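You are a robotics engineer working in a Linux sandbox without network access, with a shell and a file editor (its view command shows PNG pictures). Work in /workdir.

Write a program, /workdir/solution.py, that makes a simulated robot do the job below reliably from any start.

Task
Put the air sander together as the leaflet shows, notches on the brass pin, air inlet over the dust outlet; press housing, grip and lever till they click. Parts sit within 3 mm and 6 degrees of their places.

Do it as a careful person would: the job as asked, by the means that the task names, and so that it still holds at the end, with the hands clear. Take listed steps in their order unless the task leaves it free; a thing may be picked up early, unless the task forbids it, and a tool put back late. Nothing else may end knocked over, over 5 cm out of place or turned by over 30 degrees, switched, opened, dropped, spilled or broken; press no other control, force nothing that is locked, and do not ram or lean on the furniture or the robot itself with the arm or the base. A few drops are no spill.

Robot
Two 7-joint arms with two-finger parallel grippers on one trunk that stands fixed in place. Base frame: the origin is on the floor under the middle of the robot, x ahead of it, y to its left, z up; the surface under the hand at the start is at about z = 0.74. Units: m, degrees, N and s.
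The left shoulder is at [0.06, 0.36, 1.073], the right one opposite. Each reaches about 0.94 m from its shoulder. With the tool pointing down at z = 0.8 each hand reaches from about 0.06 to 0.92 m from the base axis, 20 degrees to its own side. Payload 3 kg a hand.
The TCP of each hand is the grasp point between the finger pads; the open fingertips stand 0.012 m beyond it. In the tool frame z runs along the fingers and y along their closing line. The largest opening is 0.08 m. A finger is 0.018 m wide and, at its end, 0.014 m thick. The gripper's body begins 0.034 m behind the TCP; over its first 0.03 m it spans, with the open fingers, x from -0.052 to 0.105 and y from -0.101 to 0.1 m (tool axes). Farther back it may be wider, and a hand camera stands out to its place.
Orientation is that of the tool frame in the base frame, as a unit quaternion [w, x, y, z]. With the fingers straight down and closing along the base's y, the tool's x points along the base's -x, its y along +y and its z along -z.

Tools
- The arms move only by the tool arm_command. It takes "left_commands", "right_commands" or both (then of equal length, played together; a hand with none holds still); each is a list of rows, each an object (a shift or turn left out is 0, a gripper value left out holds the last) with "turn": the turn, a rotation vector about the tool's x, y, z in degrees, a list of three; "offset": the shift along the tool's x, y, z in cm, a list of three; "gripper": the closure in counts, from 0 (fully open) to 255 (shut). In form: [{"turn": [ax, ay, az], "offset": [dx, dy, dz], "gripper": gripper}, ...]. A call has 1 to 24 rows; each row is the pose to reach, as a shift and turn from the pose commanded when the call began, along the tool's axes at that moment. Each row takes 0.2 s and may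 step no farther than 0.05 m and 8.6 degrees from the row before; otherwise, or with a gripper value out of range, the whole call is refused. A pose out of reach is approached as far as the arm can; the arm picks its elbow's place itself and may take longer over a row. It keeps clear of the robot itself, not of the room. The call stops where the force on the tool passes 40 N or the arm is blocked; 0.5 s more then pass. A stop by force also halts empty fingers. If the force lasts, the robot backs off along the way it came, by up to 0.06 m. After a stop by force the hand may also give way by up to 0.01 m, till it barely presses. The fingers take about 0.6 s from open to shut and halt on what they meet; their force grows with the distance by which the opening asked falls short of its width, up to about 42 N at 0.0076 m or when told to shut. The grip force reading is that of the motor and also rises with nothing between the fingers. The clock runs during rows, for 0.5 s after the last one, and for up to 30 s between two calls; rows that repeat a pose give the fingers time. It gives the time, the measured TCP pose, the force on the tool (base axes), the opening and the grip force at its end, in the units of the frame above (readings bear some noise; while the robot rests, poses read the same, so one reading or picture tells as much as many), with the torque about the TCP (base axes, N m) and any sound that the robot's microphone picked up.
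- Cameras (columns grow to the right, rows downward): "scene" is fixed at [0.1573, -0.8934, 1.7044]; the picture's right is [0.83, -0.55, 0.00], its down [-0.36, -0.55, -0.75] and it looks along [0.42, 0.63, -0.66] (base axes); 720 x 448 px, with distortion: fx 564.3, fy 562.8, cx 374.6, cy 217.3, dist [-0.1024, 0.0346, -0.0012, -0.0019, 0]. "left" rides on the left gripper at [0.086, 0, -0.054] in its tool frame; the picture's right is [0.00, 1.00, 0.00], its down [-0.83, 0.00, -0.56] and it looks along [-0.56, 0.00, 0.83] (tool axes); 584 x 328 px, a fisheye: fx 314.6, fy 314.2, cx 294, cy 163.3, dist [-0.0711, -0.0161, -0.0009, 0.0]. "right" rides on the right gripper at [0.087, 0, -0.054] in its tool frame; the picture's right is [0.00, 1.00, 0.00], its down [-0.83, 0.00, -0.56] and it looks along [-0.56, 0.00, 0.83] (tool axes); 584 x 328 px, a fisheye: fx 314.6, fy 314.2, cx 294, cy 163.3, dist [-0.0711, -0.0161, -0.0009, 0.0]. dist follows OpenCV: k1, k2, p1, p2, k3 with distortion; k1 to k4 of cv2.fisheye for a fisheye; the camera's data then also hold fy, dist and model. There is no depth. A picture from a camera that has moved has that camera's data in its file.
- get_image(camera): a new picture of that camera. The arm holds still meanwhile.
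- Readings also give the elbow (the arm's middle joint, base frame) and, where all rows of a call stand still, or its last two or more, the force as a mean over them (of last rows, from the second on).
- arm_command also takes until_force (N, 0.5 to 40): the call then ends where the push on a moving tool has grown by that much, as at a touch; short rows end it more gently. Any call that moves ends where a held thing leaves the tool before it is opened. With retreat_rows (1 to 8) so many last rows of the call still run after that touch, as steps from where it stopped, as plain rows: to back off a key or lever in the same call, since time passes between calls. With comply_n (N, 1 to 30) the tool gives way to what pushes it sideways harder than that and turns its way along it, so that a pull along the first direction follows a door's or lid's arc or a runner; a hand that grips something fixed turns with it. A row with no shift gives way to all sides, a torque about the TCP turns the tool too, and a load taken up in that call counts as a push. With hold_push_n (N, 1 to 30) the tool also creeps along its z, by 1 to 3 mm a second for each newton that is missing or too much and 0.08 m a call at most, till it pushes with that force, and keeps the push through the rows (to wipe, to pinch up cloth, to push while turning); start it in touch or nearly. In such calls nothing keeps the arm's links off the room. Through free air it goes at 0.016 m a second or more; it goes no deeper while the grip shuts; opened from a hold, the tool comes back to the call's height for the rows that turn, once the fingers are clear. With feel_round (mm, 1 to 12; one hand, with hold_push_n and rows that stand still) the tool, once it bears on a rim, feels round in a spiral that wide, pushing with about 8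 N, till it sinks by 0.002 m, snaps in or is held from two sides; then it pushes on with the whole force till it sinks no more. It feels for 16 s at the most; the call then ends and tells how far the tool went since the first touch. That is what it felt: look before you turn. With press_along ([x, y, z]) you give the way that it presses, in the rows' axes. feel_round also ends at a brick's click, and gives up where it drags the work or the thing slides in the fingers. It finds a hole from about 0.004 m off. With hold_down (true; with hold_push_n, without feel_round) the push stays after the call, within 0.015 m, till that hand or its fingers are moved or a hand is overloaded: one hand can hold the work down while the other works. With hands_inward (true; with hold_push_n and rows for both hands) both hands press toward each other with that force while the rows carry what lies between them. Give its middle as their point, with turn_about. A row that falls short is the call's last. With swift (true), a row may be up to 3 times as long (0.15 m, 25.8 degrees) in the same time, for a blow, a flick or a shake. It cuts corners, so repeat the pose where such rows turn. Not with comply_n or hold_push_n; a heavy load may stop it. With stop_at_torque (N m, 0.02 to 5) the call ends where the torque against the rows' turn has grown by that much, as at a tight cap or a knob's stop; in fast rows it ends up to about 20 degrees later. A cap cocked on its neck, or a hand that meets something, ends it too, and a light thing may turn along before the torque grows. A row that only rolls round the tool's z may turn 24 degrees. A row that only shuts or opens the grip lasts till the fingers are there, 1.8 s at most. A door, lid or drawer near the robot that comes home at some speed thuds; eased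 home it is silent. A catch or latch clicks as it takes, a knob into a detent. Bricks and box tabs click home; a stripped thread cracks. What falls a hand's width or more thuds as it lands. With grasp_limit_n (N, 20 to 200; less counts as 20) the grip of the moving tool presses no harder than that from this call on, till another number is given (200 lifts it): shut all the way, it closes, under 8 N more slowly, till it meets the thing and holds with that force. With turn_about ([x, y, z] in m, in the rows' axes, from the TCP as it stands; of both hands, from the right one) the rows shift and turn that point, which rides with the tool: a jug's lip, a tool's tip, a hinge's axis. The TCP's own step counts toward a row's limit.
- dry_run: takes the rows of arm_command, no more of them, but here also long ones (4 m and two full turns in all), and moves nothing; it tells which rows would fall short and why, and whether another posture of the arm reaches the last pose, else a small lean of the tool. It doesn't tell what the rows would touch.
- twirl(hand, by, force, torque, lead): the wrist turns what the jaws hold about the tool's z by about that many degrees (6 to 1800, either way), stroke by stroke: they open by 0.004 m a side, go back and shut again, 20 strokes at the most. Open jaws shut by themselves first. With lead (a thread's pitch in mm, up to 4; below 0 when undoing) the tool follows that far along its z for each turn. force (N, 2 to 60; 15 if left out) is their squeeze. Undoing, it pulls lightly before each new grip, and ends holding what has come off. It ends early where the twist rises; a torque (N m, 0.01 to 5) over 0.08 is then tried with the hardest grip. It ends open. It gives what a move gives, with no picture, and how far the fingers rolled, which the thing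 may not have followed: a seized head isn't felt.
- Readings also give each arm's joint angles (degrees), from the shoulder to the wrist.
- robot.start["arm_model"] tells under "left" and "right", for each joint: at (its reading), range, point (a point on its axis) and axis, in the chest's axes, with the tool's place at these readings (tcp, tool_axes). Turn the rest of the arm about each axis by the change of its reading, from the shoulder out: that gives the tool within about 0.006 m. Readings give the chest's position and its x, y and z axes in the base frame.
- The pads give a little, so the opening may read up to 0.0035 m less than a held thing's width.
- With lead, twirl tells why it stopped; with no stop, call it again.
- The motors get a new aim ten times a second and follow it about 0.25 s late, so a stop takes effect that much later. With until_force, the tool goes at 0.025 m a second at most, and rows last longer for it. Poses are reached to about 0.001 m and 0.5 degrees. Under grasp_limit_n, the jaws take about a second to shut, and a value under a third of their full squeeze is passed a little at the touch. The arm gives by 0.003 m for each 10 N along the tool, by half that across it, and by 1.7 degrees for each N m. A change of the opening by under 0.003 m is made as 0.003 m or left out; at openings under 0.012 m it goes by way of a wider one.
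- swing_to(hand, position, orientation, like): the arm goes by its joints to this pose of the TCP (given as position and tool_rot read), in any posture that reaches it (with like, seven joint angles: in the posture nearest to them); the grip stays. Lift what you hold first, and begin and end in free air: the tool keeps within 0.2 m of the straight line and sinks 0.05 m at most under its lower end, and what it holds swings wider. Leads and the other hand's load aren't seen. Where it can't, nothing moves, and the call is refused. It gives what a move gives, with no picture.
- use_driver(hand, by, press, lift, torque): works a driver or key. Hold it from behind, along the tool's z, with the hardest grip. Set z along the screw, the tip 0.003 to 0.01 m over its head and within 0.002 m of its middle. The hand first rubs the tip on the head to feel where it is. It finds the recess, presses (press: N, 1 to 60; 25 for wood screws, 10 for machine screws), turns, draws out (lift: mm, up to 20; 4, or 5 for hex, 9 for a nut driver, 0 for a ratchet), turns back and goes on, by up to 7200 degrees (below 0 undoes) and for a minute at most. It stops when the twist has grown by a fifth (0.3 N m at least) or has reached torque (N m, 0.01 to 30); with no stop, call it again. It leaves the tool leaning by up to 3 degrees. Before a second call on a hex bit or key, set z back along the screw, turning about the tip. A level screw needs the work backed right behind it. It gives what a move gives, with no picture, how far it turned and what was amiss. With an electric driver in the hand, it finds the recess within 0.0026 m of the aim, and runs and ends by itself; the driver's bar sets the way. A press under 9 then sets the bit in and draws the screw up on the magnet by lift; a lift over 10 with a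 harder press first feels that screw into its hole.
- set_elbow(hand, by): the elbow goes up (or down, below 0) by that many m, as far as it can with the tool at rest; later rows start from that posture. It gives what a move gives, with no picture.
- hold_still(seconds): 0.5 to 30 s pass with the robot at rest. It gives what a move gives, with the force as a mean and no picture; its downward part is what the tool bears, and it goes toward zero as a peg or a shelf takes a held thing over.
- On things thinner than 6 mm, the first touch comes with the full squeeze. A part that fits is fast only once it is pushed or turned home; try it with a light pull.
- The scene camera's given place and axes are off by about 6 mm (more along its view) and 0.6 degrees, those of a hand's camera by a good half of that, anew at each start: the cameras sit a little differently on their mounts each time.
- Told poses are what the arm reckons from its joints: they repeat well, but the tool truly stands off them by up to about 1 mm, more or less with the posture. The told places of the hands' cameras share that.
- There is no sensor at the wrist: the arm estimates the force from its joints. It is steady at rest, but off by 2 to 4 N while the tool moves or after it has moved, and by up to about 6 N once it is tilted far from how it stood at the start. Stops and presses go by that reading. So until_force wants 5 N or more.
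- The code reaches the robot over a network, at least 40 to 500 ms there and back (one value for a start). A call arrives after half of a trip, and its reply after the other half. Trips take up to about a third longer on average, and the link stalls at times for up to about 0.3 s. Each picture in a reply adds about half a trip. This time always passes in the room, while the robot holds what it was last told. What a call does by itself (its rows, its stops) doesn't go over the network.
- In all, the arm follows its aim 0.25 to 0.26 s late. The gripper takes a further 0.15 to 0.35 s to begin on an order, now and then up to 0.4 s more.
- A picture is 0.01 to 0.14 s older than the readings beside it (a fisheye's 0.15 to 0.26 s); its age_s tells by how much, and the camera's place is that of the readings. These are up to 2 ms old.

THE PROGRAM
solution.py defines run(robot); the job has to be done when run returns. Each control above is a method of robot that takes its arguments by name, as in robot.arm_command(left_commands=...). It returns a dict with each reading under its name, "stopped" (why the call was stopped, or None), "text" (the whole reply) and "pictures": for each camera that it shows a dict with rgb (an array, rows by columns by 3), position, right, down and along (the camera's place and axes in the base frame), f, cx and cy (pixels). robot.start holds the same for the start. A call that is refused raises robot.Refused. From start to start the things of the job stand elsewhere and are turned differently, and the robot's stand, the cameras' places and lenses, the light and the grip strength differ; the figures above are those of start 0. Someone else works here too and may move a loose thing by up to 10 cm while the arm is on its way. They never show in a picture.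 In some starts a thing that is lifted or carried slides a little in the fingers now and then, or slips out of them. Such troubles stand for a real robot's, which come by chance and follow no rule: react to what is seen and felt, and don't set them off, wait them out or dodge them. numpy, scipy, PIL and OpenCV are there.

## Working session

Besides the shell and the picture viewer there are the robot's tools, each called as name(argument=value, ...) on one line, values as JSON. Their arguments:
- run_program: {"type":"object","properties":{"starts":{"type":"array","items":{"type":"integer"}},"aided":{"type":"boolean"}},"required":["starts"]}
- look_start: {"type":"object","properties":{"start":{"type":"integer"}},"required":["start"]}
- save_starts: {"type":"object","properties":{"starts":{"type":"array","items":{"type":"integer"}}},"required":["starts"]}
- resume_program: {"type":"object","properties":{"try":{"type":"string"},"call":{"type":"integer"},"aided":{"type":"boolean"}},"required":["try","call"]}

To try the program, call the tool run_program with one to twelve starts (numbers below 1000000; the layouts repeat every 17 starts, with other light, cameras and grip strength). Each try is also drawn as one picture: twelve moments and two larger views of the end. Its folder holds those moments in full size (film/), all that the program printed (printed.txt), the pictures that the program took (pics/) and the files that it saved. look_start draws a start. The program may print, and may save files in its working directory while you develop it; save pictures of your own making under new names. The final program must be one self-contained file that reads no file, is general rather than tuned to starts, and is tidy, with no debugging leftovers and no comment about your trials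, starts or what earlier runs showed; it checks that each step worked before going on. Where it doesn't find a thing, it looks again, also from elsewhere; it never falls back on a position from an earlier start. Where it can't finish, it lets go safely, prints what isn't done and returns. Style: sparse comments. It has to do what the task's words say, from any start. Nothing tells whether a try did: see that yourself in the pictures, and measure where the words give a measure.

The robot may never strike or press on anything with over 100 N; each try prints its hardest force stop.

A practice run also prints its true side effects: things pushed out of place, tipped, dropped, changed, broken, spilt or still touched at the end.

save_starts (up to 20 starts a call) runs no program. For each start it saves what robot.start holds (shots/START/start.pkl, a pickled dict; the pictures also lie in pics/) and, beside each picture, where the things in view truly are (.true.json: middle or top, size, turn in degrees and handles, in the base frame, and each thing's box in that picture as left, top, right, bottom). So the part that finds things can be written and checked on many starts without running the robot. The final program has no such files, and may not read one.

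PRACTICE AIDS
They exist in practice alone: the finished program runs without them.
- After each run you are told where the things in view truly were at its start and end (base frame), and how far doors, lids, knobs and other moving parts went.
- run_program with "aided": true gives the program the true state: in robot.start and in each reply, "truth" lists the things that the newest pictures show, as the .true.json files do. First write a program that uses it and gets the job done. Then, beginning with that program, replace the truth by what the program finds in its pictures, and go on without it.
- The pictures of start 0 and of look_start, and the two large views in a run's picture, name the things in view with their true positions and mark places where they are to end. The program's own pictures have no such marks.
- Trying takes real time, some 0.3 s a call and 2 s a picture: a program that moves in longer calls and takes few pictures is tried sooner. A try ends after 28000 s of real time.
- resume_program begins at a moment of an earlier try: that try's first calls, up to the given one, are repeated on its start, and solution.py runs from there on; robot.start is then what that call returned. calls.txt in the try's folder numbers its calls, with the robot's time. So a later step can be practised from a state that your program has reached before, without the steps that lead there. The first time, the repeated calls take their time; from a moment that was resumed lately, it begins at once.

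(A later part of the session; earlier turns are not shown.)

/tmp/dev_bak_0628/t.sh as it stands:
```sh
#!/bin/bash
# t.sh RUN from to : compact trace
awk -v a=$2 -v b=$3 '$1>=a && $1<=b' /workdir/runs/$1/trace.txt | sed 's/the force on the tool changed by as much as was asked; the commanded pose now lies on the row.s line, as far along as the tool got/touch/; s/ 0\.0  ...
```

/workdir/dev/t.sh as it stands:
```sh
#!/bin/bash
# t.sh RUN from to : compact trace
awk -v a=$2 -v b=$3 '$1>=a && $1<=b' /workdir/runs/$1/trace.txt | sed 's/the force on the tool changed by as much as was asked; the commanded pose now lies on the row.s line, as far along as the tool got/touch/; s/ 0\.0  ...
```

run_program(starts=[17,23,31,32,28,22,24,20], aided=true)

```text
start 17: the program ran to its end; ended at 1121 s after 676 calls; force stops 0; side effects: none; picture: runs/033_start17/film.png
truly, at the start (base frame, m): sander base middle [0.656, -0.051, 0.788], turned -99.0 degrees; end plate middle [0.563, 0.099, 0.745], turned -100.0 degrees; end plate middle [0.541, 0.342, 0.745], turned 62.0 degrees; motor cylinder middle [0.654, 0.23, 0.753], turned -79.0 degrees; slotted rotor middle [0.746, 0.102, 0.753], turned -36.0 degrees; rotor vane middle [0.789, -0.114, 0.759], turned -89.0 degrees; rotor vane middle [0.79, -0.154, 0.759], turned -89.0 degrees; rotor vane middle [0.791, -0.194, 0.759], turned -89.0 degrees; rotor vane middle [0.792, -0.234, 0.759], turned -89.0 degrees; rotor vane middle [0.792, -0.274, 0.759], turned -89.0 degrees; ball bearing middle [0.737, 0.24, 0.744], turned 42.0 degrees; sander housing middle [0.502, -0.186, 0.774], turned 83.0 degrees; palm grip middle [0.802, 0.321, 0.749], turned 60.0 degrees; throttle lever middle [0.832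, -0.37, 0.746], turned 162.0 degrees; lever rest middle [0.7, -0.285, 0.747], turned -90.0 degrees; vane stand middle [0.791, -0.194, 0.747], turned -89.0 degrees
truly, at the end (base frame, m): sander base middle [0.656, -0.051, 0.788], turned -99.0 degrees; end plate middle [0.563, 0.099, 0.745], turned -100.0 degrees; end plate middle [0.658, -0.04, 0.785], turned -99.0 degrees; motor cylinder middle [0.658, -0.039, 0.803], turned -98.0 degrees; slotted rotor middle [0.658, -0.039, 0.803], turned -28.0 degrees; rotor vane middle [0.655, -0.055, 0.803], turned 78.0 degrees; rotor vane middle [0.669, -0.046, 0.803], turned -28.0 degrees; rotor vane middle [0.644, -0.041, 0.803], turned 6.0 degrees; rotor vane middle [0.668, -0.03, 0.803], turned -138.0 degrees; rotor vane middle [0.652, -0.028, 0.803], turned -64.0 degrees; ball bearing middle [0.737, 0.24, 0.744], turned 42.0 degrees; sander housing middle [0.502, -0.186, 0.774], turned 83.0 degrees; palm grip middle [0.802, 0.321, 0.749], turned 60.0 degrees; throttle lever middle [0.832, -0.37, 0.746], turned 162.0 degrees
test drop: vane 98
the vane has slipped out of the fingers
test drop: vane 114
the vane has slipped out of the fingers
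test drop: vane 87
the vane has slipped out of the fingers
test drop: vane 81
the vane has slipped out of the fingers
test drop: vane 98
the vane has slipped out of the fingers
the sander is assembled
calls 676 clock 1120.7

start 23: the program ran to its end; ended at 1235 s after 730 calls; force stops 1, the hardest at 40 N; side effects: none; picture: runs/033_start23/film.png
truly, at the start (base frame, m): sander base middle [0.653, 0.038, 0.788], turned -84.0 degrees; end plate middle [0.768, 0.02, 0.745], turned -166.0 degrees; end plate middle [0.492, 0.168, 0.745], turned 178.0 degrees; motor cylinder middle [0.734, 0.19, 0.753], turned 32.0 degrees; slotted rotor middle [0.588, 0.179, 0.753], turned -70.0 degrees; rotor vane middle [0.83, -0.054, 0.759], turned -88.0 degrees; rotor vane middle [0.831, -0.094, 0.759], turned -88.0 degrees; rotor vane middle [0.832, -0.134, 0.759], turned -88.0 degrees; rotor vane middle [0.833, -0.174, 0.759], turned -88.0 degrees; rotor vane middle [0.834, -0.213, 0.759], turned -88.0 degrees; ball bearing middle [0.713, 0.377, 0.744], turned -119.0 degrees; sander housing middle [0.705, -0.126, 0.774], turned -108.0 degrees; palm grip middle [0.832, 0.316, 0.749], turned -171.0 degrees; throttle lever middle [0.575, -0.202, 0.746], turned -104.0 degrees; lever rest middle [0.75, -0.235, 0.747], turned -90.0 degrees; vane stand middle [0.832, -0.134, 0.747], turned -88.0 degrees
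truly, at the end (base frame, m): sander base middle [0.653, 0.038, 0.788], turned -84.0 degrees; end plate middle [0.768, 0.02, 0.745], turned -166.0 degrees; end plate middle [0.652, 0.049, 0.785], turned -84.0 degrees; motor cylinder middle [0.652, 0.05, 0.803], turned -85.0 degrees; slotted rotor middle [0.651, 0.049, 0.803], turned -84.0 degrees; rotor vane middle [0.652, 0.037, 0.803], turned -85.0 degrees; rotor vane middle [0.665, 0.046, 0.803], turned -12.0 degrees; rotor vane middle [0.64, 0.045, 0.803], turned -157.0 degrees; rotor vane middle [0.658, 0.061, 0.803], turned -121.0 degrees; rotor vane middle [0.643, 0.059, 0.803], turned -48.0 degrees; ball bearing middle [0.713, 0.377, 0.744], turned -119.0 degrees; sander housing middle [0.705, -0.126, 0.774], turned -108.0 degrees; palm grip middle [0.832, 0.316, 0.749], turned -171.0 degrees; throttle lever middle [0.575, -0.202, 0.746], turned -104.0 degrees
the cylinder is not where it was
test drop: vane 200
the vane has slipped out of the fingers
test drop: vane 313
the vane has slipped out of the fingers
the fingers missed the vane
test drop: vane 81
the vane has slipped out of the fingers
test drop: vane 83
the vane has slipped out of the fingers
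test drop: vane 200
the vane has slipped out of the fingers
the sander is assembled
calls 730 clock 1235.3

start 31: the program ran to its end; ended at 1582 s after 940 calls; force stops 0; side effects: none; picture: runs/033_start31/film.png
truly, at the start (base frame, m): sander base middle [0.675, -0.044, 0.788], turned -103.0 degrees; end plate middle [0.646, 0.106, 0.745], turned 151.0 degrees; end plate middle [0.801, 0.011, 0.745], turned 36.0 degrees; motor cylinder middle [0.901, 0.27, 0.753], turned 105.0 degrees; slotted rotor middle [0.857, 0.092, 0.753], turned 51.0 degrees; rotor vane middle [0.825, -0.191, 0.759], turned -81.0 degrees; rotor vane middle [0.831, -0.231, 0.759], turned -81.0 degrees; rotor vane middle [0.837, -0.27, 0.759], turned -81.0 degrees; rotor vane middle [0.843, -0.31, 0.759], turned -81.0 degrees; rotor vane middle [0.85, -0.349, 0.759], turned -81.0 degrees; ball bearing middle [0.738, 0.071, 0.744], turned -4.0 degrees; sander housing middle [0.656, -0.23, 0.774], turned 57.0 degrees; palm grip middle [0.563, 0.151, 0.749], turned -178.0 degrees; throttle lever middle [0.641, -0.402, 0.746], turned 124.0 degrees; lever rest middle [0.75, -0.385, 0.747], turned -90.0 degrees; vane stand middle [0.837, -0.27, 0.747], turned -81.0 degrees
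truly, at the end (base frame, m): sander base middle [0.675, -0.044, 0.788], turned -103.0 degrees; end plate middle [0.678, -0.033, 0.785], turned -103.0 degrees; end plate middle [0.801, 0.011, 0.745], turned 36.0 degrees; motor cylinder middle [0.677, -0.032, 0.803], turned -103.0 degrees; slotted rotor middle [0.678, -0.032, 0.803], turned -32.0 degrees; rotor vane middle [0.674, -0.045, 0.803], turned -104.0 degrees; rotor vane middle [0.688, -0.038, 0.803], turned -31.0 degrees; rotor vane middle [0.664, -0.033, 0.803], turned -176.0 degrees; rotor vane middle [0.687, -0.024, 0.803], turned 40.0 degrees; rotor vane middle [0.672, -0.02, 0.803], turned -67.0 degrees; ball bearing middle [0.738, 0.071, 0.744], turned -4.0 degrees; sander housing middle [0.656, -0.23, 0.774], turned 57.0 degrees; palm grip middle [0.563, 0.151, 0.749], turned -178.0 degrees; throttle lever middle [0.641, -0.402, 0.746], turned 124.0 degrees
the plate is not where it was
the cylinder has slipped out of the fingers
test drop: vane 101
the vane has slipped out of the fingers
the vane has slipped out of the fingers
the vane has slid in the fingers
test drop: vane 109
the vane has slipped out of the fingers
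test drop: vane 111
the vane has slipped out of the fingers
the vane has slid in the fingers
test drop: vane 89
the vane has slipped out of the fingers
the fingers missed the vane
test drop: vane 81
the vane has slipped out of the fingers
the sander is assembled
calls 940 clock 1581.7

start 32: the program ran to its end; ended at 1222 s after 734 calls; force stops 0; side effects: none; picture: runs/033_start32/film.png
truly, at the start (base frame, m): sander base middle [0.698, 0.005, 0.788], turned -93.0 degrees; end plate middle [0.548, -0.017, 0.745], turned -145.0 degrees; end plate middle [0.723, 0.219, 0.745], turned 156.0 degrees; motor cylinder middle [0.617, 0.261, 0.753], turned -70.0 degrees; slotted rotor middle [0.56, 0.055, 0.753], turned 88.0 degrees; rotor vane middle [0.827, -0.112, 0.759], turned -85.0 degrees; rotor vane middle [0.83, -0.152, 0.759], turned -85.0 degrees; rotor vane middle [0.833, -0.192, 0.759], turned -85.0 degrees; rotor vane middle [0.837, -0.231, 0.759], turned -85.0 degrees; rotor vane middle [0.84, -0.271, 0.759], turned -85.0 degrees; ball bearing middle [0.835, 0.07, 0.744], turned -122.0 degrees; sander housing middle [0.609, -0.173, 0.774], turned 114.0 degrees; palm grip middle [0.739, 0.336, 0.749], turned 12.0 degrees; throttle lever middle [0.631, -0.33, 0.746], turned -12.0 degrees; lever rest middle [0.75, -0.285, 0.747], turned -90.0 degrees; vane stand middle [0.833, -0.192, 0.747], turned -85.0 degrees
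truly, at the end (base frame, m): sander base middle [0.697, 0.005, 0.788], turned -93.0 degrees; end plate middle [0.698, 0.017, 0.785], turned -94.0 degrees; end plate middle [0.723, 0.219, 0.745], turned 156.0 degrees; motor cylinder middle [0.697, 0.017, 0.803], turned -93.0 degrees; slotted rotor middle [0.698, 0.017, 0.803], turned 52.0 degrees; rotor vane middle [0.697, 0.003, 0.803], turned -94.0 degrees; rotor vane middle [0.711, 0.012, 0.803], turned 163.0 degrees; rotor vane middle [0.684, 0.013, 0.803], turned -164.0 degrees; rotor vane middle [0.706, 0.026, 0.803], turned -129.0 degrees; rotor vane middle [0.691, 0.028, 0.803], turned -56.0 degrees; ball bearing middle [0.835, 0.07, 0.744], turned -122.0 degrees; sander housing middle [0.609, -0.173, 0.774], turned 114.0 degrees; palm grip middle [0.739, 0.336, 0.749], turned 12.0 degrees; throttle lever middle [0.631, -0.33, 0.746], turned -12.0 degrees
test drop: vane 200
the vane has slipped out of the fingers
test drop: vane 128
the vane has slipped out of the fingers
test drop: vane 200
the vane has slipped out of the fingers
test drop: vane 125
the vane has slipped out of the fingers
the hand met something on its way to the vane
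the fingers missed the vane
test drop: vane 84
the vane has slipped out of the fingers
the sander is assembled
calls 734 clock 1222.0

start 28: the program ran to its end; ended at 1268 s after 723 calls; force stops 0; side effects: none; picture: runs/033_start28/film.png
truly, at the start (base frame, m): sander base middle [0.552, 0.018, 0.788], turned 27.0 degrees; end plate middle [0.818, 0.286, 0.745], turned 91.0 degrees; end plate middle [0.46, 0.153, 0.745], turned 172.0 degrees; motor cylinder middle [0.688, 0.259, 0.753], turned 97.0 degrees; slotted rotor middle [0.642, 0.155, 0.753], turned 120.0 degrees; rotor vane middle [0.774, -0.01, 0.759], turned -73.0 degrees; rotor vane middle [0.786, -0.049, 0.759], turned -73.0 degrees; rotor vane middle [0.797, -0.087, 0.759], turned -73.0 degrees; rotor vane middle [0.809, -0.125, 0.759], turned -73.0 degrees; rotor vane middle [0.821, -0.163, 0.759], turned -73.0 degrees; ball bearing middle [0.704, 0.166, 0.744], turned 154.0 degrees; sander housing middle [0.478, -0.123, 0.774], turned -172.0 degrees; palm grip middle [0.587, 0.407, 0.749], turned 143.0 degrees; throttle lever middle [0.871, -0.332, 0.746], turned 38.0 degrees; lever rest middle [0.7, -0.285, 0.747], turned -90.0 degrees; vane stand middle [0.797, -0.087, 0.747], turned -73.0 degrees
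truly, at the end (base frame, m): sander base middle [0.552, 0.018, 0.788], turned 27.0 degrees; end plate middle [0.818, 0.286, 0.745], turned 91.0 degrees; end plate middle [0.542, 0.013, 0.785], turned 27.0 degrees; motor cylinder middle [0.542, 0.013, 0.803], turned 27.0 degrees; slotted rotor middle [0.541, 0.013, 0.803], turned 99.0 degrees; rotor vane middle [0.554, 0.02, 0.803], turned -153.0 degrees; rotor vane middle [0.539, 0.026, 0.803], turned 99.0 degrees; rotor vane middle [0.529, 0.015, 0.803], turned 171.0 degrees; ball bearing middle [0.704, 0.166, 0.744], turned 154.0 degrees; sander housing middle [0.478, -0.123, 0.774], turned -172.0 degrees; palm grip middle [0.587, 0.407, 0.749], turned 143.0 degrees; throttle lever middle [0.871, -0.332, 0.746], turned 38.0 degrees
the rotor is not where it was
test drop: vane 90
the vane has slipped out of the fingers
test drop: vane 85
the vane has slipped out of the fingers
test drop: vane 200
the vane has slipped out of the fingers
test drop: vane 81
the vane has slipped out of the fingers
test drop: vane 201
the vane has slipped out of the fingers
the sander is assembled
calls 723 clock 1267.9

start 22: the program ran to its end; ended at 1414 s after 761 calls; force stops 0; side effects: none; picture: runs/033_start22/film.png
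truly, at the start (base frame, m): sander base middle [0.511, 0.048, 0.788], turned -85.0 degrees; end plate middle [0.712, 0.266, 0.745], turned -48.0 degrees; end plate middle [0.696, 0.445, 0.745], turned -6.0 degrees; motor cylinder middle [0.778, 0.179, 0.753], turned 28.0 degrees; slotted rotor middle [0.643, 0.176, 0.753], turned 172.0 degrees; rotor vane middle [0.802, -0.06, 0.759], turned -92.0 degrees; rotor vane middle [0.801, -0.1, 0.759], turned -92.0 degrees; rotor vane middle [0.799, -0.14, 0.759], turned -92.0 degrees; rotor vane middle [0.798, -0.18, 0.759], turned -92.0 degrees; rotor vane middle [0.796, -0.22, 0.759], turned -92.0 degrees; ball bearing middle [0.633, 0.263, 0.744], turned -158.0 degrees; sander housing middle [0.725, 0.068, 0.774], turned 88.0 degrees; palm grip middle [0.543, 0.2, 0.749], turned 13.0 degrees; throttle lever middle [0.64, 0.044, 0.746], turned -105.0 degrees; lever rest middle [0.7, -0.235, 0.747], turned -90.0 degrees; vane stand middle [0.799, -0.14, 0.747], turned -92.0 degrees
truly, at the end (base frame, m): sander base middle [0.511, 0.048, 0.788], turned -85.0 degrees; end plate middle [0.712, 0.266, 0.745], turned -48.0 degrees; end plate middle [0.51, 0.059, 0.785], turned -86.0 degrees; motor cylinder middle [0.511, 0.06, 0.803], turned -85.0 degrees; slotted rotor middle [0.511, 0.059, 0.803], turned 130.0 degrees; rotor vane middle [0.512, 0.047, 0.803], turned -85.0 degrees; rotor vane middle [0.522, 0.057, 0.803], turned -13.0 degrees; rotor vane middle [0.499, 0.055, 0.803], turned -157.0 degrees; rotor vane middle [0.518, 0.071, 0.803], turned -121.0 degrees; rotor vane middle [0.503, 0.069, 0.803], turned 133.0 degrees; ball bearing middle [0.633, 0.263, 0.744], turned -158.0 degrees; sander housing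 middle [0.725, 0.068, 0.774], turned 88.0 degrees; palm grip middle [0.543, 0.2, 0.749], turned 13.0 degrees; throttle lever middle [0.64, 0.044, 0.746], turned -105.0 degrees
test drop: vane 200
the vane has slipped out of the fingers
test drop: vane 200
the vane has slipped out of the fingers
test drop: vane 81
the vane has slipped out of the fingers
the vane has slipped out of the fingers
the vane has slipped out of the fingers
test drop: vane 114
the vane has slipped out of the fingers
test drop: vane 108
the vane has slipped out of the fingers
the sander is assembled
calls 761 clock 1413.7

start 24: the program ran to its end; ended at 1062 s after 628 calls; force stops 0; side effects: none; picture: runs/033_start24/film.png
truly, at the start (base frame, m): sander base middle [0.529, -0.007, 0.788], turned 4.0 degrees; end plate middle [0.542, 0.243, 0.745], turned 11.0 degrees; end plate middle [0.522, 0.114, 0.745], turned 76.0 degrees; motor cylinder middle [0.677, 0.107, 0.753], turned 123.0 degrees; slotted rotor middle [0.675, 0.266, 0.753], turned -123.0 degrees; rotor vane middle [0.793, -0.157, 0.759], turned -82.0 degrees; rotor vane middle [0.798, -0.197, 0.759], turned -82.0 degrees; rotor vane middle [0.804, -0.237, 0.759], turned -82.0 degrees; rotor vane middle [0.81, -0.276, 0.759], turned -82.0 degrees; rotor vane middle [0.816, -0.316, 0.759], turned -82.0 degrees; ball bearing middle [0.753, 0.138, 0.744], turned 29.0 degrees; sander housing middle [0.549, -0.181, 0.774], turned 152.0 degrees; palm grip middle [0.587, 0.392, 0.749], turned 93.0 degrees; throttle lever middle [0.673, 0.02, 0.746], turned -114.0 degrees; lever rest middle [0.7, -0.285, 0.747], turned -90.0 degrees; leaflet middle [0.972, 0.126, 0.873], turned -87.0 degrees
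truly, at the end (base frame, m): sander base middle [0.528, -0.007, 0.788], turned 5.0 degrees; end plate middle [0.516, -0.008, 0.785], turned 5.0 degrees; end plate middle [0.522, 0.114, 0.745], turned 76.0 degrees; motor cylinder middle [0.516, -0.009, 0.803], turned 5.0 degrees; slotted rotor middle [0.516, -0.008, 0.803], turned -138.0 degrees; rotor vane middle [0.519, 0.005, 0.803], turned -102.0 degrees; rotor vane middle [0.506, -0.002, 0.803], turned 150.0 degrees; rotor vane middle [0.507, -0.017, 0.803], turned -137.0 degrees; ball bearing middle [0.753, 0.138, 0.744], turned 29.0 degrees; sander housing middle [0.549, -0.181, 0.774], turned 152.0 degrees; palm grip middle [0.587, 0.392, 0.749], turned 93.0 degrees; throttle lever middle [0.673, 0.02, 0.746], turned -114.0 degrees
test drop: vane 82
the vane has slipped out of the fingers
the vane is not where it was
test drop: vane 96
the vane has slipped out of the fingers
test drop: vane 200
the vane has slipped out of the fingers
test drop: vane 124
the vane has slipped out of the fingers
test drop: vane 84
the vane has slipped out of the fingers
the sander is assembled
calls 628 clock 1062.3

start 20: the program ran to its end; ended at 1280 s after 763 calls; force stops 0; side effects: none; picture: runs/033_start20/film.png
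truly, at the start (base frame, m): sander base middle [0.507, 0.096, 0.788], turned -49.0 degrees; end plate middle [0.799, 0.306, 0.745], turned -41.0 degrees; end plate middle [0.565, 0.25, 0.745], turned -25.0 degrees; motor cylinder middle [0.646, 0.044, 0.753], turned 97.0 degrees; slotted rotor middle [0.485, 0.319, 0.753], turned 104.0 degrees; rotor vane middle [0.751, -0.129, 0.759], turned -89.0 degrees; rotor vane middle [0.751, -0.169, 0.759], turned -89.0 degrees; rotor vane middle [0.751, -0.209, 0.759], turned -89.0 degrees; rotor vane middle [0.752, -0.249, 0.759], turned -89.0 degrees; rotor vane middle [0.752, -0.289, 0.759], turned -89.0 degrees; ball bearing middle [0.639, 0.131, 0.744], turned 48.0 degrees; sander housing middle [0.7, -0.04, 0.774], turned -4.0 degrees; palm grip middle [0.741, 0.212, 0.749], turned -156.0 degrees; throttle lever middle [0.614, -0.204, 0.746], turned 101.0 degrees; lever rest middle [0.65, -0.285, 0.747], turned -90.0 degrees; vane stand middle [0.751, -0.209, 0.747], turned -89.0 degrees
truly, at the end (base frame, m): sander base middle [0.531, 0.118, 0.788], turned -49.0 degrees; end plate middle [0.799, 0.306, 0.745], turned -41.0 degrees; end plate middle [0.523, 0.127, 0.785], turned -49.0 degrees; motor cylinder middle [0.524, 0.127, 0.803], turned -49.0 degrees; slotted rotor middle [0.523, 0.126, 0.803], turned 92.0 degrees; rotor vane middle [0.531, 0.116, 0.803], turned 129.0 degrees; rotor vane middle [0.534, 0.131, 0.803], turned -159.0 degrees; rotor vane middle [0.516, 0.116, 0.803], turned -122.0 degrees; rotor vane middle [0.523, 0.139, 0.803], turned -89.0 degrees; ball bearing middle [0.639, 0.131, 0.744], turned 48.0 degrees; sander housing middle [0.7, -0.04, 0.774], turned -4.0 degrees; palm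 grip middle [0.741, 0.212, 0.749], turned -156.0 degrees; throttle lever middle [0.614, -0.204, 0.746], turned 101.0 degrees
the base is not where it was
test drop: vane 81
the vane has slipped out of the fingers
test drop: vane 81
the vane has slipped out of the fingers
test drop: vane 81
the vane has slipped out of the fingers
the vane is not where it was
test drop: vane 200
the vane has slipped out of the fingers
test drop: vane 80
the vane has slipped out of the fingers
the vane has slipped out of the fingers
the vane has slipped out of the fingers
the sander is assembled
calls 763 clock 1280.0
```

```bash
cd /workdir/dev; cat vn.py; for r in ../runs/033_*; do python3 fin.py $(basename $r); done; python3 vn.py 033_start17; python3 vn.py 027_start81; n=$(grep "passed its limit" ../runs/033_start23/trace.txt | head -1 | awk '{print $1}'); ./t.sh 033_start23 $((n-14)) $((n+8)) 200
```

```text
import pickle,sys,numpy as np
run=sys.argv[1];L=pickle.load(open(f'../runs/{run}/log.pkl','rb'));last=None
for l in L:
    if l['kind']!='pic' or not l['truth'] or len(l['stack'])<7: continue
    T=l['truth'];b=[t for t in T if t['name']=='sander base']
    if not b: continue
    b=b[0];yaw=np.radians(b['yaw']);R=np.array([[np.cos(yaw),-np.sin(yaw)],[np.sin(yaw),np.cos(yaw)]]);axis=np.array(b['centre'][:2])-R@[0.0117,0]
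    s=[]
    for t in T:
        if t['name']=='rotor vane' and np.linalg.norm(np.array(t['centre'][:2])-axis)<.03 and t['centre'][2]<.83:
            d=(np.array(t['centre'][:2])-axis)@R*1e3;a=np.degrees(np.arctan2(d[1],d[0]));k=round(a/72);s.append((k,round(np.hypot(*d)),round(t['centre'][2]*1e3-740),round((t['yaw']-b['yaw']-72*k+90)%180-90),t['tilt']))
    s=sorted(s)
    if s and s!=last: print(run,l['n'],len(l['stack']),s)
    last=s or last
033_start17 8 pla1/0 cyl0/1 van0/-1 van2/-3 van3/-3! van1/-1 van2/-3 rot0/-1
033_start20 8 pla0/0 cyl1/0 van1/-3 van1/-1 van2/-2 van1/-2 van1/-4 rot1/-3
033_start22 8 pla1/-1 cyl1/0 van1/2 van0/0 van1/0 van0/0 van2/0 rot1/-1
033_start23 8 pla1/0 cyl0/-1 van1/0 van1/-1 van1/-1 van2/0 van1/-1 rot1/0
033_start24 8 pla0/0 cyl1/0 van1/2 van0/1 van1/1 van1/1 van0/1 rot0/1
033_start28 8 pla1/0 cyl1/0 van0/1 van1/0 van2/0 van1/0 van0/0 rot1/0
033_start31 8 pla1/0 cyl1/0 van1/0 van1/-1 van1/-1 van1/0 van0/-1 rot1/-1
033_start32 8 pla1/-1 cyl1/0 van1/1 van2/1 van1/-1 van2/4 van1/0 rot1/1
033_start17 620 7 [(-1, 14, 63, -3, 0), (0, 16, 63, -3, 180), (1, 13, 63, -1, 0), (2, 14, 63, -3, 0)]
033_start17 667 7 [(-2, 13, 63, -1, 0), (-1, 14, 63, -3, 0), (0, 16, 63, -3, 180), (1, 13, 63, -1, 0), (2, 14, 63, -3, 0)]
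027_start81 306 7 [(-1, 13, 63, 1, 0), (0, 13, 63, 0, 0), (1, 14, 63, 1, 0), (2, 13, 63, 0, 0)]
027_start81 327 7 [(-2, 12, 63, 1, 0), (-1, 14, 63, 2, 0), (0, 16, 63, 5, 0), (1, 13, 63, -2, 0), (2, 12, 63, 0, 0)]
027_start81 456 11 [(-2, 12, 63, 1, 0), (-1, 14, 63, 2, 0), (0, 17, 63, 5, 0), (1, 13, 63, -2, 0), (2, 11, 63, 0, 0)]
 453 > relocate vane[507.53 41.61 741.40 | -39.9 0.0 90.0] (view449 view453)
 453 locate vane -> ([507.60 41.22 740.27 | -40.1 0.0 90.0] 0.98)
 453 = relocate -> True
 453 > pick vane[507.60 41.22 741.40 | -40.1 0.0 90.0] left Grip([0.00 10.60 -3.00 | -90.0 -90.0 0.0] w9/20 c8.6 0)
 457 settle vane -> ([506.15 41.56 741.40 | -40.1 -0.0 90.0] 0.87)
 460 = lower 1.00 7 [ 0 0 1000] -> 2.56
 461 ! stopped in row 1 (left hand): the force on the tool passed its limit at 40 N (the readings are from after the stop); the commanded pose is now the measured one
 462 X pick Trouble('the fingers missed the vane')
 462 X advance Trouble('the fingers missed the vane')
 462 > advance vane 2
 462 > inspect vane[506.15 41.56 741.40 | -40.1 -0.0 90.0]
```

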